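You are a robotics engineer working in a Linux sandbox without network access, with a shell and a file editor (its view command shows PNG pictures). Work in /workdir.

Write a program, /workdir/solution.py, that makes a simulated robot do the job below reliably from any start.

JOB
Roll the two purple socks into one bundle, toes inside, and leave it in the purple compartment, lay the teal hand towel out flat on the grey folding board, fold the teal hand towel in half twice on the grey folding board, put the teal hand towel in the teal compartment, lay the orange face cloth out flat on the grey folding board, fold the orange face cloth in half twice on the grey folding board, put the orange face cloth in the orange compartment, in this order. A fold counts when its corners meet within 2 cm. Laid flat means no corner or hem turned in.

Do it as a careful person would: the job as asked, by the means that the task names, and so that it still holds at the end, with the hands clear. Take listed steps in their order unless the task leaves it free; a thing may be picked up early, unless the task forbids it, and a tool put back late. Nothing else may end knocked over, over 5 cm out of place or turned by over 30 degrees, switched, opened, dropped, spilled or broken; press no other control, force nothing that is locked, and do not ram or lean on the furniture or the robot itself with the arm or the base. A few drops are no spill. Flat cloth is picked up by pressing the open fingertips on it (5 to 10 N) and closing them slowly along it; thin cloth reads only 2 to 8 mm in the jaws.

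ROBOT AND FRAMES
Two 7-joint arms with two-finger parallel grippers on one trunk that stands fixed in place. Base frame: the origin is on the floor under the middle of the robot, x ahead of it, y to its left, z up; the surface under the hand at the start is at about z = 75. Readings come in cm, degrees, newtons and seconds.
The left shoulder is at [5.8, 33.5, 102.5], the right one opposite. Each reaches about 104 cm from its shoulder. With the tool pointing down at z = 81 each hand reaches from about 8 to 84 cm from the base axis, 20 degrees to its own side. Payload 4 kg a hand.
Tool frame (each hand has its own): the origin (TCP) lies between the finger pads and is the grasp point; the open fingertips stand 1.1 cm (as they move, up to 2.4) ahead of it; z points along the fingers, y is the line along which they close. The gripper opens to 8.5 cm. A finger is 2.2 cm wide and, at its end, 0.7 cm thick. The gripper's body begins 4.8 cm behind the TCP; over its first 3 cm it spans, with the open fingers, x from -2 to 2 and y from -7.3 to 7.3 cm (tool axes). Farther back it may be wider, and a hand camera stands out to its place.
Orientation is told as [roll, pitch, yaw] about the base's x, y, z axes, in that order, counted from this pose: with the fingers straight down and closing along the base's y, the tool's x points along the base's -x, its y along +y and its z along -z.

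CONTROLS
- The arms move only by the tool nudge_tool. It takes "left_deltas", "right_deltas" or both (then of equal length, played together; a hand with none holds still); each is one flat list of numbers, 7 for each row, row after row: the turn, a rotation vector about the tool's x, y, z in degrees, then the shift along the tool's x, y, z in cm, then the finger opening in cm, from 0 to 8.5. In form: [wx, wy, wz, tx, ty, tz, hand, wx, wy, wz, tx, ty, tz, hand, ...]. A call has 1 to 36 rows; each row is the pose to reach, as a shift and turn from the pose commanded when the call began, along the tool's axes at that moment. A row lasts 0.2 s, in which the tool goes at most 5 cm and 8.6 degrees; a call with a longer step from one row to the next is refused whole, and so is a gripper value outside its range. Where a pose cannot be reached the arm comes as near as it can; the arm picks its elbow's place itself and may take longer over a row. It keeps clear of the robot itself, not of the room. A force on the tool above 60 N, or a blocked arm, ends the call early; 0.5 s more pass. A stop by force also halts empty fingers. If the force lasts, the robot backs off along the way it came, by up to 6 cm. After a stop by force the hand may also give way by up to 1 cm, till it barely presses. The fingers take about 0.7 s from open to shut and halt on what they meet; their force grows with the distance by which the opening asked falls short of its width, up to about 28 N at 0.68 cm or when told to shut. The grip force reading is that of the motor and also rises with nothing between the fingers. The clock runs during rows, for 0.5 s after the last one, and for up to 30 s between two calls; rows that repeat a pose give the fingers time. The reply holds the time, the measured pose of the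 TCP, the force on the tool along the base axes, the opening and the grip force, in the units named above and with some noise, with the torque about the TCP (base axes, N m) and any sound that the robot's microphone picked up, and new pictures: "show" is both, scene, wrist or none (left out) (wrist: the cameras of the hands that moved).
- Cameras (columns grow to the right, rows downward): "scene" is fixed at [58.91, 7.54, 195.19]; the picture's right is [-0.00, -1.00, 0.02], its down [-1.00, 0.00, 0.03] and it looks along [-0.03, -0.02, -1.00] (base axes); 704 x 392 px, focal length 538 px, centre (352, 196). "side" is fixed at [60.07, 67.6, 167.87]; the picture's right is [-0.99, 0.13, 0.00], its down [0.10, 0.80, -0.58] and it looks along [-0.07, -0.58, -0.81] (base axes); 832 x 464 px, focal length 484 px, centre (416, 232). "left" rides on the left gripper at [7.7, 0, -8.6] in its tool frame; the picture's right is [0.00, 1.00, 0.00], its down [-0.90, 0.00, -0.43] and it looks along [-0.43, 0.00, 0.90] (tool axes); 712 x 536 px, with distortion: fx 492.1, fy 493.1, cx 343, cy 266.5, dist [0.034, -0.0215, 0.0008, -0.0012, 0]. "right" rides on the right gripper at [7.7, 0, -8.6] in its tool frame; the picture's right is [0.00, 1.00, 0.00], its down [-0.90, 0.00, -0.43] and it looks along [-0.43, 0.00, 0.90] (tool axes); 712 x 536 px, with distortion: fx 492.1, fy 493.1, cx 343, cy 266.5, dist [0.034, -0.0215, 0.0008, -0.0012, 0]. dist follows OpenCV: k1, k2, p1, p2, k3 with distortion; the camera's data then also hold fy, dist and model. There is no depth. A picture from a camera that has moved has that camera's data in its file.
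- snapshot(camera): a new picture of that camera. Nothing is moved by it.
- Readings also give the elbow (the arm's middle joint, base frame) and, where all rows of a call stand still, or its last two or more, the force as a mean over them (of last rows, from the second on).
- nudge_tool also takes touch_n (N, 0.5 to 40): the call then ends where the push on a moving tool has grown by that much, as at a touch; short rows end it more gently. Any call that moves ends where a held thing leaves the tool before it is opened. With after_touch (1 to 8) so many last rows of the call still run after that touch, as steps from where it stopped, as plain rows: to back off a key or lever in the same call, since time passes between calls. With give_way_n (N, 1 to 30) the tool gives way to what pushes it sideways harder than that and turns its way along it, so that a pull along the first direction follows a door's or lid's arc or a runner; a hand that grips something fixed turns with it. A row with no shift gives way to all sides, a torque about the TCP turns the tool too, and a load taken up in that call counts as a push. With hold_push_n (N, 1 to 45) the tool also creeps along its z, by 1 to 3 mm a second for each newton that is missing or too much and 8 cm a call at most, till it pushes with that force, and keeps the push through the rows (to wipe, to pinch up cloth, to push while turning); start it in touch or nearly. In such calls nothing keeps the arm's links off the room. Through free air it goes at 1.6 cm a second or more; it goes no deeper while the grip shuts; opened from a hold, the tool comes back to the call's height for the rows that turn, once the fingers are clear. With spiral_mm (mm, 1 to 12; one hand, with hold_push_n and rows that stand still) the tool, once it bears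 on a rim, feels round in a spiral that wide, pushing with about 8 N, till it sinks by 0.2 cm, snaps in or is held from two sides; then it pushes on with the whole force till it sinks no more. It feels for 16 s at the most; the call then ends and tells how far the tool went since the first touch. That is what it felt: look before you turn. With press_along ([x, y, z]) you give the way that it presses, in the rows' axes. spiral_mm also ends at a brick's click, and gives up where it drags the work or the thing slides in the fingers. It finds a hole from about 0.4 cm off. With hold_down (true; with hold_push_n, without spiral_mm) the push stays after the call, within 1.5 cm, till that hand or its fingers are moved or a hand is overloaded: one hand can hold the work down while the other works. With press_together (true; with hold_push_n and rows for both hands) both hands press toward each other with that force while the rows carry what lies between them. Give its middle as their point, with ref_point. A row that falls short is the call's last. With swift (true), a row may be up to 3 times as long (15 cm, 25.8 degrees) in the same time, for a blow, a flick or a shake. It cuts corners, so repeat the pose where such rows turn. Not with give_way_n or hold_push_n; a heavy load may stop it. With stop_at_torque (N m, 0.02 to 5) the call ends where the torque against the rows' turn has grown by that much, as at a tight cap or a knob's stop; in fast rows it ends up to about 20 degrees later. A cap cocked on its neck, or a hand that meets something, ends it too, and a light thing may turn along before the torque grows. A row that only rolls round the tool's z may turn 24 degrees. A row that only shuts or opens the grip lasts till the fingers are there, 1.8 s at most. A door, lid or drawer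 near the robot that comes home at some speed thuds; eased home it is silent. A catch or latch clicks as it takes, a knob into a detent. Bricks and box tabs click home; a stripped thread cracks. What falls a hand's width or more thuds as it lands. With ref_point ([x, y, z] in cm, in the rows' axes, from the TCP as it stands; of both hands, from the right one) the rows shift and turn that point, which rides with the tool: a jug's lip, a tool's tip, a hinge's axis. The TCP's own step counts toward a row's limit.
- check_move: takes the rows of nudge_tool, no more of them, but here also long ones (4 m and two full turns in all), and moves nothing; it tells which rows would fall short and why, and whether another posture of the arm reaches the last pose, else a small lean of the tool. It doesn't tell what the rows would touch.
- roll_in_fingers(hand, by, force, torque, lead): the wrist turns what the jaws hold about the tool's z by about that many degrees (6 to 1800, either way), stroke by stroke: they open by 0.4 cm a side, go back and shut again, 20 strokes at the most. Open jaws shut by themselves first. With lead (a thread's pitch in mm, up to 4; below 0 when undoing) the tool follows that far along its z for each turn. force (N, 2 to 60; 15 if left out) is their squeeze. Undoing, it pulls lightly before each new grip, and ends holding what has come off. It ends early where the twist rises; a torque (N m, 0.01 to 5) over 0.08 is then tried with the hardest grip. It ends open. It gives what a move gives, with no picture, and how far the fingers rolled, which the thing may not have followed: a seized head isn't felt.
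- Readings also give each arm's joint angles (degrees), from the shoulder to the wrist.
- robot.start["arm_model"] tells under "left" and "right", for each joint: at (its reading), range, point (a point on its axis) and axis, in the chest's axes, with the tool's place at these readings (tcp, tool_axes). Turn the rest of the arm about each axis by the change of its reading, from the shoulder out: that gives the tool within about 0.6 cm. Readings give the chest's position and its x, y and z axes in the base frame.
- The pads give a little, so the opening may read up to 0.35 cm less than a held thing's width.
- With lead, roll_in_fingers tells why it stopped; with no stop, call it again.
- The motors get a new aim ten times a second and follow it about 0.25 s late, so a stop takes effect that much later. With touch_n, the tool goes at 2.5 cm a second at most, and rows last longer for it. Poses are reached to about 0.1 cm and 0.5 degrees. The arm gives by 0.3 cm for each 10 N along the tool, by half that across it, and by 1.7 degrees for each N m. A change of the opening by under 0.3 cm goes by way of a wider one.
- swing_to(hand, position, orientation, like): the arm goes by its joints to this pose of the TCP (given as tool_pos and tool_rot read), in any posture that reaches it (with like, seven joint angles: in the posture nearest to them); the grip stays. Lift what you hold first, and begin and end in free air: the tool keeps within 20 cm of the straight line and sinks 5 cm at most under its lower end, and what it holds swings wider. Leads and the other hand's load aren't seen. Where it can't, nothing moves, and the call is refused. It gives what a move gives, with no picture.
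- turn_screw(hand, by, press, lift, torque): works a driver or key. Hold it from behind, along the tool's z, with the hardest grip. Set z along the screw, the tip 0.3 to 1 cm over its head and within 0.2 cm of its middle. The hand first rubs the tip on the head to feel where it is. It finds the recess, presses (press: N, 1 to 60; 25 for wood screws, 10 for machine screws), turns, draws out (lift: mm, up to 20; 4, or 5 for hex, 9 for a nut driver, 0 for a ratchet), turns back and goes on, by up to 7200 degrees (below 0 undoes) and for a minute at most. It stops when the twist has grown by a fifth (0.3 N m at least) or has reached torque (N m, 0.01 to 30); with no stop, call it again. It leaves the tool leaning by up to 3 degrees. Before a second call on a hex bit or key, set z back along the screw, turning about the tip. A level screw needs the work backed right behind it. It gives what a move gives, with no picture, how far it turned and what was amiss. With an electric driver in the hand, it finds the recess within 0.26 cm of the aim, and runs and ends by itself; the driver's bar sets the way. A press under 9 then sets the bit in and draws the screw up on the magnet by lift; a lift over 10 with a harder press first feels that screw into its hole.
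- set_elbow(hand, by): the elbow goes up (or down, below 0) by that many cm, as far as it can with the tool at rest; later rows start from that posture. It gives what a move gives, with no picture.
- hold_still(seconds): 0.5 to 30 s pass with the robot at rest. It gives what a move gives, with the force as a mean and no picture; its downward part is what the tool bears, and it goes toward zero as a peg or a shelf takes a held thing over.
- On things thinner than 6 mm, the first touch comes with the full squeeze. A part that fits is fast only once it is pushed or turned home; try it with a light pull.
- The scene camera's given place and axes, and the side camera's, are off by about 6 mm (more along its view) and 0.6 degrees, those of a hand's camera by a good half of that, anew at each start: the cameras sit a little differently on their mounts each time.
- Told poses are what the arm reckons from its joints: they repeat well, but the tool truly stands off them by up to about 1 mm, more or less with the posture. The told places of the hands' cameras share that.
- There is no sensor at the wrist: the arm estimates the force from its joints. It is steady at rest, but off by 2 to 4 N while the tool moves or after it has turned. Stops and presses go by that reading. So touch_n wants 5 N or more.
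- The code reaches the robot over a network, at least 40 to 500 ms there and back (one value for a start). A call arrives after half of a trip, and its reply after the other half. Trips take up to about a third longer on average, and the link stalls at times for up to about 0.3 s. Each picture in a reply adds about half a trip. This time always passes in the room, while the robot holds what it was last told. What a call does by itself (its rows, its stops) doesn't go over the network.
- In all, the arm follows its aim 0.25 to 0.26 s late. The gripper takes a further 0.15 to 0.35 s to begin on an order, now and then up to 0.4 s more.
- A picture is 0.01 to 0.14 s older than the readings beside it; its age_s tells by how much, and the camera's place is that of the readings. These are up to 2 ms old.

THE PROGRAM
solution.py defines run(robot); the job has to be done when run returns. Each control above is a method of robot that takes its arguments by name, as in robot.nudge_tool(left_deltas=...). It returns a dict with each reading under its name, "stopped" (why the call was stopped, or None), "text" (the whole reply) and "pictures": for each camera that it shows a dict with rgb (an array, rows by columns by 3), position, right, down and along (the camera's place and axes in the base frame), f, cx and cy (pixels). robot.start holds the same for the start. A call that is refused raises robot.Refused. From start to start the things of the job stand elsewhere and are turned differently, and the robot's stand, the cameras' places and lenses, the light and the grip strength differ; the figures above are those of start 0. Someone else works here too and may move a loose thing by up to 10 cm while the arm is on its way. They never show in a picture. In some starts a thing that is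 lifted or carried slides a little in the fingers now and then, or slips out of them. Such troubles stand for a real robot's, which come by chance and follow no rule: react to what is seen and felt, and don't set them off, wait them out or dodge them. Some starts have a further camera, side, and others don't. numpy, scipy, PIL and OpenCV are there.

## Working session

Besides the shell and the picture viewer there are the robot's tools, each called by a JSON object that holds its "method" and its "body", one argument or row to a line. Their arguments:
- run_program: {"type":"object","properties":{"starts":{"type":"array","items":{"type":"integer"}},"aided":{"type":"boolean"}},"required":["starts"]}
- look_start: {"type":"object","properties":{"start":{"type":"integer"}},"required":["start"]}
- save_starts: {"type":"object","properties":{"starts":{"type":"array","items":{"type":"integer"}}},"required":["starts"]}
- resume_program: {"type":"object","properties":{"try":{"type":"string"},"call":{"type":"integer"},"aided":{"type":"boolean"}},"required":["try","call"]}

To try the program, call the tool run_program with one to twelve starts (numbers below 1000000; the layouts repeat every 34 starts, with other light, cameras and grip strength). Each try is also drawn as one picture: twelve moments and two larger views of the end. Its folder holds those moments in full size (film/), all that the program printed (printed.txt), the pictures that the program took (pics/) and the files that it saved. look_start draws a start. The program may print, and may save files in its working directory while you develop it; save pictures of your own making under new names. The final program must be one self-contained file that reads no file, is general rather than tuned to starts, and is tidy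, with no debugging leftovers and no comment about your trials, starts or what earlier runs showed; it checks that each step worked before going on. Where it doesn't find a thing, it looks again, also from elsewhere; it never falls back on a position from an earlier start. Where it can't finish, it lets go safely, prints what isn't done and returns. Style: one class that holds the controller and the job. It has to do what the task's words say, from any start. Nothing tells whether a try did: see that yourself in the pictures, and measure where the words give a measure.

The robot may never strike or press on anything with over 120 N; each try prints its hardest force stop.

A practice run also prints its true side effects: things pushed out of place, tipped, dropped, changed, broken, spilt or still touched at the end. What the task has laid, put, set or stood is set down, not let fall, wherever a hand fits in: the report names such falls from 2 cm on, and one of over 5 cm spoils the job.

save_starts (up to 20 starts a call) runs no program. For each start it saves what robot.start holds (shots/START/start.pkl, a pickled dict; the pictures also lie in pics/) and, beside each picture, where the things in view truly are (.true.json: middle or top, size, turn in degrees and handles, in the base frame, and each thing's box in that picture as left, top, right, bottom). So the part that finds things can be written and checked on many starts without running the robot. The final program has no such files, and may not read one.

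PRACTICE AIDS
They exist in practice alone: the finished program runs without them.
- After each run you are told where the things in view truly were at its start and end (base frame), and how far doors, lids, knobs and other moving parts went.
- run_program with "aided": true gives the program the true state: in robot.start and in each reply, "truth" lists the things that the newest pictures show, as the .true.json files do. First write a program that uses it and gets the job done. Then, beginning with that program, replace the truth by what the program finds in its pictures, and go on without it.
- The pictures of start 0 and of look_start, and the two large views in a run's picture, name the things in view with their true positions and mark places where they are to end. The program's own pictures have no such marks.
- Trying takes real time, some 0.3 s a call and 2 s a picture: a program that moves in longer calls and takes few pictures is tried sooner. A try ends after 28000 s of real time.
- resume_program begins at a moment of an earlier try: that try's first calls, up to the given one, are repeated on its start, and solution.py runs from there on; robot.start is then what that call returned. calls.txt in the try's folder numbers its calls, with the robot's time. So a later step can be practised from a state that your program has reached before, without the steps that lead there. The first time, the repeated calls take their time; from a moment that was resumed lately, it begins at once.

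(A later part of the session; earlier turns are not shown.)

{"method": "run_program", "body": {
  "starts": [54,55,56,57,58,59,60,61,62,63,64,65],
  "aided": true
}}

```text
start 54: the program ran to its end; ended at 850 s after 275 calls; force stops 0; side effects: none; picture: runs/012_start54/film.png
truly, at the start (base frame, cm): purple compartment top [58.9, -50.0, 75.5], turned -90.0 degrees; purple sock middle [64.7, 1.7, 76.5], its own corners (two of the hem, then the upper outer ends) [[51.5, -12.2, 76.8], [72.6, -2.5, 76.3], [73.6, 19.9, 76.4], [65.5, 19.9, 76.7]], the middle of its top edge [62.6, 0.3, 76.4], 100% lying open; purple sock middle [77.5, -4.3, 76.5], its own corners (two of the hem, then the upper outer ends) [[64.3, -18.2, 76.8], [85.4, -8.5, 76.3], [86.4, 13.9, 76.4], [78.3, 13.9, 76.7]], the middle of its top edge [75.4, -5.7, 76.4], 100% lying open; teal hand towel middle [75.4, 34.2, 77.1], its own corners [[63.1, 42.4, 76.2], [67.2, 24.8, 75.7], [82.1, 25.8, 79.9], [83.1, 44.0, 77.6]], 36% lying open; grey folding board top [68.5, -1.2, 76.2], turned -90.0 degrees; teal compartment top [76.1, -41.5, 75.5], turned -90.0 degrees; orange face cloth middle [56.9, 32.7, 77.0], its own corners [[61.1, 41.0, 81.5], [50.2, 41.3, 76.6], [52.3, 27.2, 80.9], [62.8, 24.4, 75.7]], 44% lying open; orange compartment top [58.9, -34.3, 75.5], turned -90.0 degrees; cream wash tray middle [66.9, 33.7, 76.7], turned -85.0 degrees
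truly, at the end (base frame, cm): purple compartment top [58.9, -50.0, 75.5], turned -90.0 degrees; purple sock middle [70.0, 64.9, 76.9], its own corners (two of the hem, then the upper outer ends) [[63.2, 59.9, 78.1], [69.9, 66.3, 77.1], [68.1, 69.5, 80.9], [70.4, 65.4, 79.6]], the middle of its top edge [71.4, 62.1, 75.4], 38% lying open; purple sock middle [55.8, -71.0, 77.8], its own corners (two of the hem, then the upper outer ends) [[48.1, -65.4, 75.1], [58.2, -76.9, 76.7], [60.4, -66.9, 77.1], [54.6, -68.5, 76.6]], the middle of its top edge [56.5, -73.6, 80.3], 42% lying open; teal hand towel middle [66.5, -1.1, 76.5], its own corners [[77.8, 19.6, 76.9], [53.4, 18.1, 77.1], [54.1, -20.7, 77.0], [78.1, -20.1, 76.5]], 98% lying open; grey folding board top [68.5, -1.2, 76.2], turned -90.0 degrees; teal compartment top [76.1, -41.5, 75.5], turned -90.0 degrees; orange face cloth middle [57.2, 32.7, 76.9], its own corners [[63.9, 41.2, 80.8], [50.2, 41.3, 76.5], [52.3, 27.2, 80.9], [62.8, 24.4, 75.6]], 49% lying open; orange compartment top [58.9, -34.3, 75.5], turned -90.0 degrees; cream wash tray middle [66.9, 33.7, 76.7], turned -85.0 degrees; grey folding board middle [68.5, -1.2, 75.6], turned -90.0 degrees; wooden linen sorter middle [67.5, -41.5, 76.6], turned -90.0 degrees

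start 55: the program ran to its end; ended at 912 s after 309 calls; force stops 0; side effects: none; picture: runs/012_start55/film.png
truly, at the start (base frame, cm): purple compartment top [53.9, -45.0, 75.5], turned -90.0 degrees; purple sock middle [59.7, 6.7, 76.5], its own corners (two of the hem, then the upper outer ends) [[46.5, -7.2, 76.8], [67.6, 2.5, 76.3], [68.6, 24.9, 76.4], [60.5, 24.9, 76.7]], the middle of its top edge [57.6, 5.3, 76.4], 100% lying open; purple sock middle [72.5, 0.7, 76.5], its own corners (two of the hem, then the upper outer ends) [[59.3, -13.2, 76.8], [80.4, -3.5, 76.3], [81.4, 18.9, 76.4], [73.3, 18.9, 76.7]], the middle of its top edge [70.4, -0.7, 76.4], 100% lying open; teal hand towel middle [70.9, 38.0, 77.1], its own corners [[58.8, 46.6, 76.2], [62.5, 28.9, 75.7], [77.4, 29.4, 79.9], [78.9, 47.6, 77.6]], 36% lying open; grey folding board top [63.5, 3.8, 76.2], turned -90.0 degrees; teal compartment top [71.1, -36.5, 75.5], turned -90.0 degrees; orange face cloth middle [52.4, 37.1, 77.0], its own corners [[56.9, 45.2, 81.5], [45.9, 45.9, 76.6], [47.6, 31.7, 80.9], [58.0, 28.7, 75.7]], 45% lying open; orange compartment top [53.9, -29.3, 75.5], turned -90.0 degrees; grey folding board middle [63.5, 3.8, 75.6], turned -90.0 degrees; cream wash tray middle [62.4, 37.8, 76.7], turned -87.0 degrees; wooden linen sorter middle [62.5, -36.5, 76.6], turned -90.0 degrees
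truly, at the end (base frame, cm): purple compartment top [53.9, -45.0, 75.5], turned -90.0 degrees; purple sock middle [60.7, 71.2, 80.8], its own corners (two of the hem, then the upper outer ends) [[59.3, 64.5, 76.5], [64.1, 73.2, 77.7], [55.6, 76.9, 79.7], [54.7, 72.1, 80.2]], the middle of its top edge [59.2, 68.7, 83.7], 36% lying open; purple sock middle [49.3, -68.5, 77.4], its own corners (two of the hem, then the upper outer ends) [[39.1, -69.0, 75.6], [55.8, -71.2, 81.0], [54.9, -63.9, 78.4], [50.5, -63.0, 78.0]], the middle of its top edge [51.4, -67.6, 76.7], 42% lying open; teal hand towel middle [56.9, 3.0, 76.8], its own corners [[69.0, -17.1, 76.5], [54.1, -14.6, 77.5], [53.8, 22.7, 77.2], [67.2, 22.0, 76.6]], 74% lying open; grey folding board top [63.5, 3.8, 76.2], turned -90.0 degrees; teal compartment top [71.1, -36.5, 75.5], turned -90.0 degrees; orange face cloth middle [52.7, 37.1, 76.9], its own corners [[60.0, 45.5, 80.7], [45.9, 45.9, 76.5], [47.5, 31.7, 80.7], [58.0, 28.6, 75.7]], 50% lying open; orange compartment top [53.9, -29.3, 75.5], turned -90.0 degrees; grey folding board middle [63.5, 3.8, 75.6], turned -90.0 degrees; cream wash tray middle [62.4, 37.8, 76.7], turned -87.0 degrees; wooden linen sorter middle [62.5, -36.5, 76.6], turned -90.0 degrees

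start 56: the program ran to its end; ended at 867 s after 310 calls; force stops 0; side effects: none; picture: runs/012_start56/film.png
truly, at the start (base frame, cm): purple compartment top [53.9, -45.0, 75.5], turned -90.0 degrees; purple sock middle [59.7, 6.7, 76.5], its own corners (two of the hem, then the upper outer ends) [[46.5, -7.2, 76.8], [67.6, 2.5, 76.3], [68.6, 24.9, 76.4], [60.5, 24.9, 76.7]], the middle of its top edge [57.6, 5.3, 76.4], 100% lying open; purple sock middle [72.5, 0.7, 76.5], its own corners (two of the hem, then the upper outer ends) [[59.3, -13.2, 76.8], [80.4, -3.5, 76.3], [81.4, 18.9, 76.4], [73.3, 18.9, 76.7]], the middle of its top edge [70.4, -0.7, 76.4], 100% lying open; teal hand towel middle [71.4, 37.8, 77.1], its own corners [[59.8, 46.8, 76.2], [62.6, 29.0, 75.7], [77.5, 28.9, 79.9], [79.9, 47.0, 77.6]], 35% lying open; grey folding board top [63.5, 3.8, 76.2], turned -90.0 degrees; teal compartment top [71.1, -36.5, 75.5], turned -90.0 degrees; orange face cloth middle [52.9, 37.7, 77.0], its own corners [[57.7, 45.6, 81.5], [46.8, 46.8, 76.6], [47.9, 32.5, 80.9], [58.1, 29.0, 75.7]], 45% lying open; orange compartment top [53.9, -29.3, 75.5], turned -90.0 degrees; cream wash tray middle [63.0, 37.9, 76.7], turned -90.0 degrees; grey folding board middle [63.5, 3.8, 75.6], turned -90.0 degrees; wooden linen sorter middle [62.5, -36.5, 76.6], turned -90.0 degrees
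truly, at the end (base frame, cm): purple compartment top [53.9, -45.0, 75.5], turned -90.0 degrees; purple sock middle [63.0, 68.4, 77.7], its own corners (two of the hem, then the upper outer ends) [[55.9, 63.6, 76.3], [69.4, 72.6, 75.2], [56.7, 76.7, 80.6], [55.9, 70.8, 80.3]], the middle of its top edge [66.6, 65.5, 75.4], 49% lying open; purple sock middle [50.5, -66.8, 78.0], its own corners (two of the hem, then the upper outer ends) [[41.6, -66.1, 75.2], [49.3, -71.2, 80.5], [54.6, -62.9, 78.1], [49.2, -64.7, 76.7]], the middle of its top edge [51.5, -65.5, 80.6], 36% lying open; teal hand towel middle [71.3, 37.7, 77.1], its own corners [[58.1, 45.8, 75.7], [62.6, 29.0, 75.6], [77.5, 28.9, 79.8], [79.9, 47.0, 77.5]], 36% lying open; grey folding board top [63.5, 3.8, 76.2], turned -90.0 degrees; teal compartment top [71.1, -36.5, 75.5], turned -90.0 degrees; orange face cloth middle [54.9, 7.9, 78.1], its own corners [[49.0, 13.5, 77.0], [50.5, 12.4, 76.5], [50.7, 11.1, 76.6], [49.4, 12.9, 78.7]], 26% lying open; orange compartment top [53.9, -29.3, 75.5], turned -90.0 degrees; grey folding board middle [63.5, 3.8, 75.6], turned -90.0 degrees; cream wash tray middle [63.0, 37.9, 76.7], turned -90.0 degrees; wooden linen sorter middle [62.5, -36.5, 76.6], turned -90.0 degrees

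start 57: the program ran to its end; ended at 856 s after 280 calls; force stops 0; side effects: none; picture: runs/012_start57/film.png
truly, at the start (base frame, cm): purple compartment top [43.9, -50.0, 75.5], turned -90.0 degrees; purple sock middle [49.7, 1.7, 76.5], its own corners (two of the hem, then the upper outer ends) [[36.5, -12.2, 76.8], [57.6, -2.5, 76.3], [58.6, 19.9, 76.4], [50.5, 19.9, 76.7]], the middle of its top edge [47.6, 0.3, 76.4], 100% lying open; purple sock middle [62.5, -4.3, 76.5], its own corners (two of the hem, then the upper outer ends) [[49.3, -18.2, 76.8], [70.4, -8.5, 76.3], [71.4, 13.9, 76.4], [63.3, 13.9, 76.7]], the middle of its top edge [60.4, -5.7, 76.4], 100% lying open; teal hand towel middle [59.9, 33.2, 77.1], its own corners [[48.1, 42.1, 76.2], [51.3, 24.3, 75.7], [66.2, 24.5, 79.9], [68.2, 42.6, 77.6]], 36% lying open; grey folding board top [53.5, -1.2, 76.2], turned -90.0 degrees; teal compartment top [61.1, -41.5, 75.5], turned -90.0 degrees; orange face cloth middle [41.4, 32.8, 77.0], its own corners [[46.1, 40.8, 81.5], [35.1, 41.7, 76.6], [36.5, 27.5, 80.9], [46.8, 24.2, 75.7]], 44% lying open; orange compartment top [43.9, -34.3, 75.5], turned -90.0 degrees; cream wash tray middle [51.5, 33.2, 76.7], turned -88.0 degrees; grey folding board middle [53.5, -1.2, 75.6], turned -90.0 degrees
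truly, at the end (base frame, cm): purple compartment top [43.9, -50.0, 75.5], turned -90.0 degrees; purple sock middle [55.0, 63.7, 77.4], its own corners (two of the hem, then the upper outer ends) [[49.3, 55.8, 75.4], [54.6, 67.4, 75.2], [50.7, 71.2, 80.3], [50.7, 65.1, 81.1]], the middle of its top edge [57.0, 60.9, 76.3], 44% lying open; purple sock middle [40.1, -71.4, 77.5], its own corners (two of the hem, then the upper outer ends) [[29.9, -66.3, 75.1], [39.0, -77.5, 78.7], [46.4, -69.6, 77.6], [42.1, -66.1, 76.8]], the middle of its top edge [41.5, -70.9, 79.8], 47% lying open; teal hand towel middle [59.9, 33.2, 77.1], its own corners [[46.5, 41.0, 75.7], [51.3, 24.3, 75.6], [66.2, 24.5, 79.8], [68.2, 42.6, 77.5]], 37% lying open; grey folding board top [53.5, -1.1, 76.2], turned -90.0 degrees; teal compartment top [61.1, -41.5, 75.5], turned -90.0 degrees; orange face cloth middle [44.8, 5.6, 77.5], its own corners [[38.8, 11.0, 76.5], [39.3, 10.5, 78.5], [38.6, 12.0, 77.8], [39.1, 12.2, 77.0]], 29% lying open; orange compartment top [43.9, -34.3, 75.5], turned -90.0 degrees; cream wash tray middle [51.5, 33.2, 76.7], turned -88.0 degrees; grey folding board middle [53.5, -1.1, 75.6], turned -90.0 degrees; wooden linen sorter middle [52.5, -41.5, 76.6], turned -90.0 degrees

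start 58: the program ran to its end; ended at 898 s after 325 calls; force stops 0; side effects: none; picture: runs/012_start58/film.png
truly, at the start (base frame, cm): purple compartment top [48.9, -50.0, 75.5], turned -90.0 degrees; purple sock middle [54.7, 1.7, 76.5], its own corners (two of the hem, then the upper outer ends) [[41.5, -12.2, 76.8], [62.6, -2.5, 76.3], [63.6, 19.9, 76.4], [55.5, 19.9, 76.7]], the middle of its top edge [52.6, 0.3, 76.4], 100% lying open; purple sock middle [67.5, -4.3, 76.5], its own corners (two of the hem, then the upper outer ends) [[54.3, -18.2, 76.8], [75.4, -8.5, 76.3], [76.4, 13.9, 76.4], [68.3, 13.9, 76.7]], the middle of its top edge [65.4, -5.7, 76.4], 100% lying open; teal hand towel middle [68.2, 34.8, 77.1], its own corners [[56.6, 44.0, 76.2], [59.2, 26.2, 75.7], [74.1, 25.8, 79.9], [76.7, 43.9, 77.6]], 35% lying open; grey folding board top [58.5, -1.2, 76.2], turned -90.0 degrees; teal compartment top [66.1, -41.5, 75.5], turned -90.0 degrees; orange face cloth middle [49.6, 35.0, 77.0], its own corners [[54.6, 42.8, 81.5], [43.7, 44.1, 76.6], [44.6, 29.9, 80.9], [54.8, 26.2, 75.7]], 45% lying open; orange compartment top [48.9, -34.3, 75.5], turned -90.0 degrees; cream wash tray middle [59.7, 35.1, 76.7], turned -90.0 degrees; grey folding board middle [58.5, -1.2, 75.6], turned -90.0 degrees; folded grey t-shirt middle [47.1, 70.0, 78.1], turned -89.0 degrees; wooden linen sorter middle [57.5, -41.5, 76.6], turned -90.0 degrees; folded grey t-shirt middle [46.6, 69.4, 76.0], turned -91.0 degrees
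truly, at the end (base frame, cm): purple compartment top [48.9, -50.0, 75.5], turned -90.0 degrees; purple sock middle [59.1, 64.5, 77.6], its own corners (two of the hem, then the upper outer ends) [[53.8, 54.9, 75.3], [61.3, 69.8, 75.1], [51.5, 72.7, 80.0], [50.7, 66.2, 80.1]], the middle of its top edge [63.1, 64.2, 76.1], 57% lying open; purple sock middle [45.5, -71.6, 77.8], its own corners (two of the hem, then the upper outer ends) [[37.0, -67.1, 75.2], [47.8, -76.7, 79.2], [50.8, -67.0, 77.4], [44.9, -68.2, 76.6]], the middle of its top edge [45.4, -72.5, 81.1], 41% lying open; teal hand towel middle [49.6, 10.2, 77.4], its own corners [[41.9, 18.1, 78.5], [42.7, 19.5, 77.4], [43.6, 18.9, 77.1], [42.9, 19.0, 76.7]], 28% lying open; grey folding board top [58.5, -1.2, 76.2], turned -90.0 degrees; teal compartment top [66.1, -41.5, 75.5], turned -90.0 degrees; orange face cloth middle [50.1, 34.8, 76.9], its own corners [[57.7, 43.1, 80.6], [43.7, 44.1, 76.5], [44.5, 29.9, 80.8], [58.6, 25.3, 80.2]], 52% lying open; orange compartment top [48.9, -34.3, 75.5], turned -90.0 degrees; cream wash tray middle [59.7, 35.1, 76.7], turned -90.0 degrees; grey folding board middle [58.5, -1.2, 75.6], turned -90.0 degrees; folded grey t-shirt middle [46.6, 69.4, 76.0], turned -91.0 degrees; folded grey t-shirt middle [47.1, 70.0, 78.1], turned -89.0 degrees; yellow t-shirt middle [22.7, 66.0, 77.2], its own corners (two of the hem, then the upper outer ends) [[17.6, 63.7, 75.3], [23.1, 66.6, 75.2], [25.9, 59.8, 75.1], [18.3, 77.5, 75.1]], the middle of its top edge [27.2, 69.5, 75.2], 22% lying open; wooden linen sorter middle [57.5, -41.5, 76.6], turned -90.0 degrees

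start 59: the program ran to its end; ended at 852 s after 277 calls; force stops 0; side effects: none; picture: runs/012_start59/film.png
truly, at the start (base frame, cm): purple compartment top [53.9, -50.0, 75.5], turned -90.0 degrees; purple sock middle [59.7, 1.7, 76.5], its own corners (two of the hem, then the upper outer ends) [[46.5, -12.2, 76.8], [67.6, -2.5, 76.3], [68.6, 19.9, 76.4], [60.5, 19.9, 76.7]], the middle of its top edge [57.6, 0.3, 76.4], 100% lying open; purple sock middle [72.5, -4.3, 76.5], its own corners (two of the hem, then the upper outer ends) [[59.3, -18.2, 76.8], [80.4, -8.5, 76.3], [81.4, 13.9, 76.4], [73.3, 13.9, 76.7]], the middle of its top edge [70.4, -5.7, 76.4], 100% lying open; teal hand towel middle [69.9, 33.9, 77.1], its own corners [[58.3, 43.0, 76.2], [61.1, 25.2, 75.7], [76.0, 25.0, 79.9], [78.4, 43.1, 77.6]], 36% lying open; grey folding board top [63.5, -1.2, 76.2], turned -90.0 degrees; teal compartment top [71.1, -41.5, 75.5], turned -90.0 degrees; orange face cloth middle [51.4, 33.9, 77.0], its own corners [[56.3, 41.8, 81.5], [45.4, 43.0, 76.6], [46.4, 28.7, 80.9], [56.6, 25.2, 75.7]], 44% lying open; orange compartment top [53.9, -34.3, 75.5], turned -90.0 degrees; cream wash tray middle [61.5, 34.1, 76.7], turned -90.0 degrees; grey folding board middle [63.5, -1.2, 75.6], turned -90.0 degrees
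truly, at the end (base frame, cm): purple compartment top [53.9, -50.0, 75.5], turned -90.0 degrees; purple sock middle [60.9, 66.9, 80.8], its own corners (two of the hem, then the upper outer ends) [[59.1, 59.5, 76.7], [64.2, 71.8, 78.2], [54.7, 73.5, 80.0], [55.2, 66.6, 79.4]], the middle of its top edge [64.3, 66.1, 79.7], 39% lying open; purple sock middle [50.8, -71.8, 77.8], its own corners (two of the hem, then the upper outer ends) [[41.4, -66.7, 75.3], [53.1, -77.1, 81.3], [57.2, -68.4, 76.6], [52.9, -65.5, 77.0]], the middle of its top edge [52.8, -72.6, 79.9], 47% lying open; teal hand towel middle [53.7, 5.8, 77.7], its own corners [[51.1, 16.5, 79.7], [51.8, 14.6, 80.9], [50.7, 15.6, 76.8], [51.8, 16.8, 77.8]], 27% lying open; grey folding board top [63.6, -1.2, 76.2], turned -90.0 degrees; teal compartment top [71.1, -41.5, 75.5], turned -90.0 degrees; orange face cloth middle [51.5, 33.7, 76.9], its own corners [[52.4, 38.6, 76.6], [45.4, 43.0, 76.5], [46.3, 28.7, 80.8], [56.6, 25.2, 75.6]], 46% lying open; orange compartment top [53.9, -34.3, 75.5], turned -90.0 degrees; grey folding board middle [63.6, -1.2, 75.6], turned -90.0 degrees; cream wash tray middle [61.5, 34.1, 76.7], turned -90.0 degrees; wooden linen sorter middle [62.5, -41.5, 76.6], turned -90.0 degrees

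start 60: the program ran to its end; ended at 870 s after 303 calls; force stops 0; side effects: none; picture: runs/012_start60/film.png
truly, at the start (base frame, cm): purple compartment top [53.9, -50.0, 75.5], turned -90.0 degrees; purple sock middle [59.7, 1.7, 76.5], its own corners (two of the hem, then the upper outer ends) [[46.5, -12.2, 76.8], [67.6, -2.5, 76.3], [68.6, 19.9, 76.4], [60.5, 19.9, 76.7]], the middle of its top edge [57.6, 0.3, 76.4], 100% lying open; purple sock middle [72.5, -4.3, 76.5], its own corners (two of the hem, then the upper outer ends) [[59.3, -18.2, 76.8], [80.4, -8.5, 76.3], [81.4, 13.9, 76.4], [73.3, 13.9, 76.7]], the middle of its top edge [70.4, -5.7, 76.4], 100% lying open; teal hand towel middle [71.5, 33.2, 77.1], its own corners [[60.6, 43.2, 76.2], [62.0, 25.2, 75.7], [76.8, 23.9, 79.9], [80.7, 41.7, 77.6]], 36% lying open; grey folding board top [63.5, -1.2, 76.2], turned -90.0 degrees; teal compartment top [71.1, -41.5, 75.5], turned -90.0 degrees; orange face cloth middle [53.0, 34.7, 77.0], its own corners [[58.5, 42.2, 81.5], [47.7, 44.2, 76.6], [47.6, 29.9, 80.9], [57.6, 25.6, 75.7]], 45% lying open; orange compartment top [53.9, -34.3, 75.5], turned -90.0 degrees; cream wash tray middle [63.1, 34.1, 76.7], turned -94.0 degrees; grey folding board middle [63.5, -1.2, 75.6], turned -90.0 degrees
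truly, at the end (base frame, cm): purple compartment top [54.2, -51.5, 75.5], turned -89.0 degrees; purple sock middle [60.0, 67.1, 80.8], its own corners (two of the hem, then the upper outer ends) [[54.5, 63.0, 79.4], [63.1, 72.7, 79.2], [53.7, 72.7, 79.9], [53.4, 67.5, 79.9]], the middle of its top edge [64.2, 64.9, 80.7], 34% lying open; purple sock middle [56.7, -68.5, 84.5], its own corners (two of the hem, then the upper outer ends) [[42.8, -70.7, 85.0], [61.0, -74.8, 84.7], [69.0, -57.0, 82.6], [61.7, -54.9, 82.1]], the middle of its top edge [54.0, -71.6, 85.2], 79% lying open; teal hand towel middle [53.1, 6.9, 76.5], its own corners [[47.1, 18.5, 75.3], [48.9, 19.2, 75.9], [47.3, 17.7, 76.0], [47.5, 1.8, 77.2]], 30% lying open; grey folding board top [53.9, -58.6, 82.4], turned -123.0 degrees; teal compartment top [71.3, -42.6, 75.5], turned -89.0 degrees; orange face cloth middle [53.4, 34.5, 76.9], its own corners [[61.6, 42.1, 80.6], [47.7, 44.2, 76.5], [47.6, 29.9, 80.8], [58.2, 25.5, 75.6]], 51% lying open; orange compartment top [53.9, -35.8, 75.5], turned -89.0 degrees; cream wash tray middle [63.1, 34.1, 76.7], turned -94.0 degrees; wooden linen sorter middle [62.7, -42.8, 76.6], turned -89.0 degrees

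start 61: the program ran to its end; ended at 422 s after 157 calls; force stops 0; side effects: none; picture: runs/012_start61/film.png
truly, at the start (base frame, cm): purple compartment top [53.9, -45.0, 75.5], turned -90.0 degrees; purple sock middle [59.7, 6.7, 76.5], its own corners (two of the hem, then the upper outer ends) [[46.5, -7.2, 76.8], [67.6, 2.5, 76.3], [68.6, 24.9, 76.4], [60.5, 24.9, 76.7]], the middle of its top edge [57.6, 5.3, 76.4], 100% lying open; purple sock middle [72.5, 0.7, 76.5], its own corners (two of the hem, then the upper outer ends) [[59.3, -13.2, 76.8], [80.4, -3.5, 76.3], [81.4, 18.9, 76.4], [73.3, 18.9, 76.7]], the middle of its top edge [70.4, -0.7, 76.4], 100% lying open; teal hand towel middle [72.1, 37.2, 77.1], its own corners [[60.4, 46.3, 76.2], [63.3, 28.4, 75.7], [78.2, 28.4, 79.9], [80.5, 46.5, 77.6]], 36% lying open; grey folding board top [63.5, 3.8, 76.2], turned -90.0 degrees; teal compartment top [71.1, -36.5, 75.5], turned -90.0 degrees; orange face cloth middle [53.6, 37.1, 77.0], its own corners [[58.4, 45.0, 81.5], [47.5, 46.2, 76.6], [48.6, 31.9, 80.9], [58.9, 28.4, 75.7]], 44% lying open; orange compartment top [53.9, -29.3, 75.5], turned -90.0 degrees; cream wash tray middle [63.7, 37.4, 76.7], turned -89.0 degrees; grey folding board middle [63.5, 3.8, 75.6], turned -90.0 degrees
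truly, at the end (base frame, cm): purple compartment top [53.9, -45.2, 75.5], turned -90.0 degrees; purple sock middle [62.2, 69.8, 79.7], its own corners (two of the hem, then the upper outer ends) [[59.3, 63.8, 77.0], [64.7, 72.2, 78.8], [55.8, 77.0, 79.8], [55.2, 72.3, 80.1]], the middle of its top edge [65.6, 67.8, 81.8], 35% lying open; purple sock middle [52.3, -66.0, 77.8], its own corners (two of the hem, then the upper outer ends) [[44.9, -60.0, 75.1], [54.1, -71.7, 81.3], [56.3, -62.1, 76.4], [50.8, -61.8, 76.5]], the middle of its top edge [53.4, -66.4, 78.0], 44% lying open; teal hand towel middle [72.0, 37.2, 77.1], its own corners [[58.7, 45.2, 75.7], [63.3, 28.4, 75.6], [78.2, 28.4, 79.9], [80.5, 46.5, 77.5]], 37% lying open; grey folding board top [63.5, 3.8, 76.2], turned -90.0 degrees; teal compartment top [71.1, -36.7, 75.5], turned -90.0 degrees; orange face cloth middle [53.6, -29.4, 77.0], its own corners [[47.4, -25.9, 75.9], [48.6, -22.8, 79.7], [48.9, -22.5, 78.6], [49.2, -24.6, 75.8]], 29% lying open; orange compartment top [53.9, -29.5, 75.5], turned -90.0 degrees; wooden linen sorter middle [62.5, -36.7, 76.6], turned -90.0 degrees; cream wash tray middle [63.7, 37.4, 76.7], turned -89.0 degrees; folded grey t-shirt middle [52.1, 75.0, 78.1], turned -89.0 degrees; folded grey t-shirt middle [51.6, 74.4, 76.0], turned -91.0 degrees; purple end cap middle [68.0, -64.0, 77.4], turned -90.0 degrees

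start 62: the program ran to its end; ended at 912 s after 322 calls; force stops 0; side effects: hand towel is still touched; picture: runs/012_start62/film.png
truly, at the start (base frame, cm): purple compartment top [48.9, -45.0, 75.5], turned -90.0 degrees; purple sock middle [54.0, 6.8, 76.5], its own corners (two of the hem, then the upper outer ends) [[41.0, -7.3, 76.8], [61.9, 2.8, 76.3], [62.5, 25.2, 76.4], [54.4, 25.0, 76.7]], the middle of its top edge [51.9, 5.4, 76.4], 100% lying open; purple sock middle [66.9, 1.1, 76.5], its own corners (two of the hem, then the upper outer ends) [[53.9, -13.1, 76.8], [74.8, -3.0, 76.3], [75.4, 19.4, 76.4], [67.3, 19.3, 76.7]], the middle of its top edge [64.8, -0.4, 76.4], 100% lying open; teal hand towel middle [66.9, 39.7, 77.1], its own corners [[55.0, 48.4, 76.2], [58.4, 30.6, 75.7], [73.3, 31.0, 79.9], [75.1, 49.1, 77.6]], 36% lying open; grey folding board top [57.8, 4.0, 76.2], turned -89.0 degrees; teal compartment top [66.1, -36.5, 75.5], turned -90.0 degrees; orange face cloth middle [48.4, 39.0, 77.0], its own corners [[53.0, 47.1, 81.5], [42.1, 47.9, 76.6], [43.5, 33.7, 80.9], [53.9, 30.5, 75.7]], 44% lying open; orange compartment top [48.9, -29.3, 75.5], turned -90.0 degrees; cream wash tray middle [58.5, 39.6, 76.7], turned -88.0 degrees; grey folding board middle [57.8, 4.0, 75.6], turned -89.0 degrees; wooden linen sorter middle [57.5, -36.5, 76.6], turned -90.0 degrees
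truly, at the end (base frame, cm): purple compartment top [48.9, -45.0, 75.5], turned -90.0 degrees; purple sock middle [54.7, 70.9, 80.3], its own corners (two of the hem, then the upper outer ends) [[52.5, 64.3, 75.7], [58.3, 75.0, 79.2], [49.6, 78.5, 79.3], [49.2, 72.0, 79.7]], the middle of its top edge [55.3, 68.2, 81.3], 44% lying open; purple sock middle [45.1, -66.4, 77.5], its own corners (two of the hem, then the upper outer ends) [[34.6, -63.6, 75.0], [45.8, -71.0, 79.4], [51.4, -62.5, 76.9], [46.2, -64.0, 76.3]], the middle of its top edge [46.2, -65.6, 79.4], 44% lying open; teal hand towel middle [61.5, 4.1, 94.9], its own corners [[62.1, -14.4, 105.5], [60.0, -15.6, 85.4], [59.3, 23.6, 84.0], [61.4, 21.0, 105.3]], 21% lying open; grey folding board top [57.8, 4.0, 76.2], turned -89.0 degrees; teal compartment top [66.1, -36.5, 75.5], turned -90.0 degrees; orange face cloth middle [48.7, 39.0, 76.9], its own corners [[55.5, 47.5, 81.0], [42.1, 47.9, 76.5], [43.6, 33.5, 80.8], [54.1, 30.5, 75.7]], 50% lying open; orange compartment top [48.9, -29.3, 75.5], turned -90.0 degrees; grey folding board middle [57.8, 4.0, 75.6], turned -89.0 degrees; cream wash tray middle [58.5, 39.6, 76.7], turned -88.0 degrees; wooden linen sorter middle [57.5, -36.5, 76.6], turned -90.0 degrees

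start 63: the program ran to its end; ended at 913 s after 335 calls; force stops 0; side effects: hand towel is still touched; picture: runs/012_start63/film.png
truly, at the start (base frame, cm): purple compartment top [48.9, -50.0, 75.5], turned -90.0 degrees; purple sock middle [54.7, 1.7, 76.5], its own corners (two of the hem, then the upper outer ends) [[41.5, -12.2, 76.8], [62.6, -2.5, 76.3], [63.6, 19.9, 76.4], [55.5, 19.9, 76.7]], the middle of its top edge [52.6, 0.3, 76.4], 100% lying open; purple sock middle [67.5, -4.3, 76.5], its own corners (two of the hem, then the upper outer ends) [[54.3, -18.2, 76.8], [75.4, -8.5, 76.3], [76.4, 13.9, 76.4], [68.3, 13.9, 76.7]], the middle of its top edge [65.4, -5.7, 76.4], 100% lying open; teal hand towel middle [65.5, 33.2, 77.1], its own corners [[53.8, 42.2, 76.2], [56.7, 24.3, 75.7], [71.6, 24.4, 79.9], [73.8, 42.5, 77.6]], 36% lying open; grey folding board top [58.5, -1.2, 76.2], turned -90.0 degrees; teal compartment top [66.1, -41.5, 75.5], turned -90.0 degrees; orange face cloth middle [46.9, 33.0, 77.0], its own corners [[51.7, 40.9, 81.5], [40.8, 42.0, 76.6], [42.0, 27.7, 80.9], [52.3, 24.3, 75.7]], 45% lying open; orange compartment top [48.9, -34.3, 75.5], turned -90.0 degrees; cream wash tray middle [57.0, 33.3, 76.7], turned -89.0 degrees; grey folding board middle [58.5, -1.2, 75.6], turned -90.0 degrees; wooden linen sorter middle [57.5, -41.5, 76.6], turned -90.0 degrees
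truly, at the end (base frame, cm): purple compartment top [48.9, -49.9, 75.5], turned -90.0 degrees; purple sock middle [55.3, 65.5, 80.7], its own corners (two of the hem, then the upper outer ends) [[55.1, 59.7, 76.7], [59.3, 67.9, 77.9], [50.8, 73.0, 79.3], [49.4, 66.1, 79.8]], the middle of its top edge [53.8, 63.2, 83.4], 39% lying open; purple sock middle [44.7, -71.8, 77.6], its own corners (two of the hem, then the upper outer ends) [[34.6, -69.4, 74.9], [42.5, -76.6, 79.5], [48.4, -69.7, 76.4], [43.1, -72.5, 76.5]], the middle of its top edge [47.1, -69.7, 79.6], 41% lying open; teal hand towel middle [57.6, -0.4, 76.5], its own corners [[69.0, 20.4, 76.7], [46.6, 18.1, 77.7], [46.0, -21.2, 77.3], [70.1, -19.2, 76.5]], 100% lying open; grey folding board top [58.5, -1.2, 76.2], turned -90.0 degrees; teal compartment top [66.1, -41.5, 75.5], turned -90.0 degrees; orange face cloth middle [47.5, 32.9, 76.8], its own corners [[56.3, 41.9, 79.7], [40.8, 42.0, 76.5], [42.0, 27.7, 80.8], [56.1, 24.3, 75.7]], 51% lying open; orange compartment top [48.9, -34.2, 75.5], turned -90.0 degrees; cream wash tray middle [57.0, 33.3, 76.7], turned -89.0 degrees; grey folding board middle [58.5, -1.2, 75.6], turned -90.0 degrees; wooden linen sorter middle [57.5, -41.5, 76.6], turned -90.0 degrees

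start 64: the program ran to its end; ended at 911 s after 290 calls; force stops 0; side effects: hand towel is still touched; picture: runs/012_start64/film.png
truly, at the start (base frame, cm): purple compartment top [48.9, -50.0, 75.5], turned -90.0 degrees; purple sock middle [54.7, 1.7, 76.5], its own corners (two of the hem, then the upper outer ends) [[41.5, -12.2, 76.8], [62.6, -2.5, 76.3], [63.6, 19.9, 76.4], [55.5, 19.9, 76.7]], the middle of its top edge [52.6, 0.3, 76.4], 100% lying open; purple sock middle [67.5, -4.3, 76.5], its own corners (two of the hem, then the upper outer ends) [[54.3, -18.2, 76.8], [75.4, -8.5, 76.3], [76.4, 13.9, 76.4], [68.3, 13.9, 76.7]], the middle of its top edge [65.4, -5.7, 76.4], 100% lying open; teal hand towel middle [67.1, 34.4, 77.1], its own corners [[55.6, 43.6, 76.2], [58.2, 25.7, 75.7], [73.2, 25.5, 79.9], [75.7, 43.6, 77.6]], 36% lying open; grey folding board top [58.5, -1.2, 76.2], turned -90.0 degrees; teal compartment top [66.1, -41.5, 75.5], turned -90.0 degrees; orange face cloth middle [48.6, 34.5, 77.0], its own corners [[53.5, 42.4, 81.5], [42.6, 43.7, 76.6], [43.5, 29.4, 80.9], [53.8, 25.8, 75.7]], 44% lying open; orange compartment top [48.9, -34.3, 75.5], turned -90.0 degrees; cream wash tray middle [58.7, 34.7, 76.7], turned -90.0 degrees; grey folding board middle [58.5, -1.2, 75.6], turned -90.0 degrees; wooden linen sorter middle [57.5, -41.5, 76.6], turned -90.0 degrees; folded grey t-shirt middle [47.1, 70.0, 78.1], turned -89.0 degrees; folded grey t-shirt middle [46.6, 69.4, 76.0], turned -91.0 degrees
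truly, at the end (base frame, cm): purple compartment top [48.9, -50.0, 75.5], turned -90.0 degrees; purple sock middle [56.7, 65.6, 80.1], its own corners (two of the hem, then the upper outer ends) [[53.6, 59.7, 76.7], [59.2, 69.8, 75.2], [51.7, 71.5, 79.3], [51.6, 65.0, 79.8]], the middle of its top edge [58.7, 63.3, 80.4], 37% lying open; purple sock middle [45.6, -71.8, 77.6], its own corners (two of the hem, then the upper outer ends) [[37.0, -66.3, 75.1], [41.1, -75.5, 77.3], [52.6, -71.4, 76.4], [48.1, -68.2, 77.2]], the middle of its top edge [47.4, -70.9, 79.5], 43% lying open; teal hand towel middle [53.5, -0.5, 76.7], its own corners [[51.7, 17.4, 76.5], [60.6, 21.2, 76.8], [66.4, -18.2, 76.5], [43.5, -21.4, 76.5]], 83% lying open; grey folding board top [58.6, -1.2, 76.2], turned -90.0 degrees; teal compartment top [66.1, -41.5, 75.5], turned -90.0 degrees; orange face cloth middle [48.9, 34.4, 76.9], its own corners [[56.3, 42.6, 80.9], [42.6, 43.6, 76.5], [43.5, 29.3, 80.7], [53.9, 25.7, 75.7]], 50% lying open; orange compartment top [48.9, -34.3, 75.5], turned -90.0 degrees; cream wash tray middle [58.7, 34.6, 76.7], turned -90.0 degrees; grey folding board middle [58.6, -1.2, 75.6], turned -90.0 degrees; wooden linen sorter middle [57.5, -41.5, 76.6], turned -90.0 degrees

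start 65: the program ran to its end; ended at 344 s after 127 calls; force stops 0; side effects: none; picture: runs/012_start65/film.png
truly, at the start (base frame, cm): purple compartment top [48.9, -50.0, 75.5], turned -90.0 degrees; purple sock middle [54.7, 1.7, 76.5], its own corners (two of the hem, then the upper outer ends) [[41.5, -12.2, 76.8], [62.6, -2.5, 76.3], [63.6, 19.9, 76.4], [55.5, 19.9, 76.7]], the middle of its top edge [52.6, 0.3, 76.4], 100% lying open; purple sock middle [67.5, -4.3, 76.5], its own corners (two of the hem, then the upper outer ends) [[54.3, -18.2, 76.8], [75.4, -8.5, 76.3], [76.4, 13.9, 76.4], [68.3, 13.9, 76.7]], the middle of its top edge [65.4, -5.7, 76.4], 100% lying open; teal hand towel middle [64.8, 34.6, 77.1], its own corners [[52.7, 43.1, 76.2], [56.4, 25.4, 75.7], [71.3, 26.1, 79.9], [72.7, 44.3, 77.6]], 36% lying open; grey folding board top [58.5, -1.2, 76.2], turned -90.0 degrees; teal compartment top [66.1, -41.5, 75.5], turned -90.0 degrees; orange face cloth middle [46.3, 33.6, 77.0], its own corners [[50.7, 41.8, 81.5], [39.7, 42.3, 76.6], [41.6, 28.1, 80.9], [52.0, 25.2, 75.7]], 44% lying open; orange compartment top [48.9, -34.3, 75.5], turned -90.0 degrees; grey folding board middle [58.5, -1.2, 75.6], turned -90.0 degrees; cream wash tray middle [56.3, 34.4, 76.7], turned -87.0 degrees; wooden linen sorter middle [57.5, -41.5, 76.6], turned -90.0 degrees
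truly, at the end (base frame, cm): purple compartment top [49.0, -51.6, 75.5], turned -88.0 degrees; purple sock middle [57.2, 66.3, 79.2], its own corners (two of the hem, then the upper outer ends) [[53.7, 59.9, 77.0], [59.4, 73.4, 76.6], [50.2, 72.5, 80.0], [49.8, 66.3, 80.0]], the middle of its top edge [58.9, 64.8, 76.7], 41% lying open; purple sock middle [44.0, -73.8, 77.2], its own corners (two of the hem, then the upper outer ends) [[34.8, -69.1, 72.7], [43.1, -82.0, 77.4], [51.7, -68.3, 77.5], [46.3, -67.2, 77.1]], the middle of its top edge [45.0, -73.7, 78.9], 55% lying open; teal hand towel middle [64.7, 34.6, 77.1], its own corners [[51.2, 42.1, 75.7], [56.4, 25.4, 75.6], [71.3, 26.1, 79.8], [72.7, 44.3, 77.5]], 37% lying open; grey folding board top [58.5, -1.2, 76.2], turned -90.0 degrees; teal compartment top [66.0, -42.7, 75.5], turned -88.0 degrees; orange face cloth middle [47.5, -35.1, 77.0], its own corners [[40.4, -29.3, 75.9], [40.6, -32.6, 76.3], [40.5, -32.2, 77.6], [41.3, -30.1, 76.8]], 28% lying open; orange compartment top [48.6, -35.9, 75.5], turned -88.0 degrees; wooden linen sorter middle [57.4, -42.9, 76.6], turned -88.0 degrees; cream wash tray middle [56.3, 34.4, 76.7], turned -87.0 degrees; folded grey t-shirt middle [47.1, 70.0, 78.1], turned -89.0 degrees; folded grey t-shirt middle [46.6, 69.4, 76.0], turned -91.0 degrees; purple end cap middle [63.0, -69.0, 77.4], turned -90.0 degrees
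```

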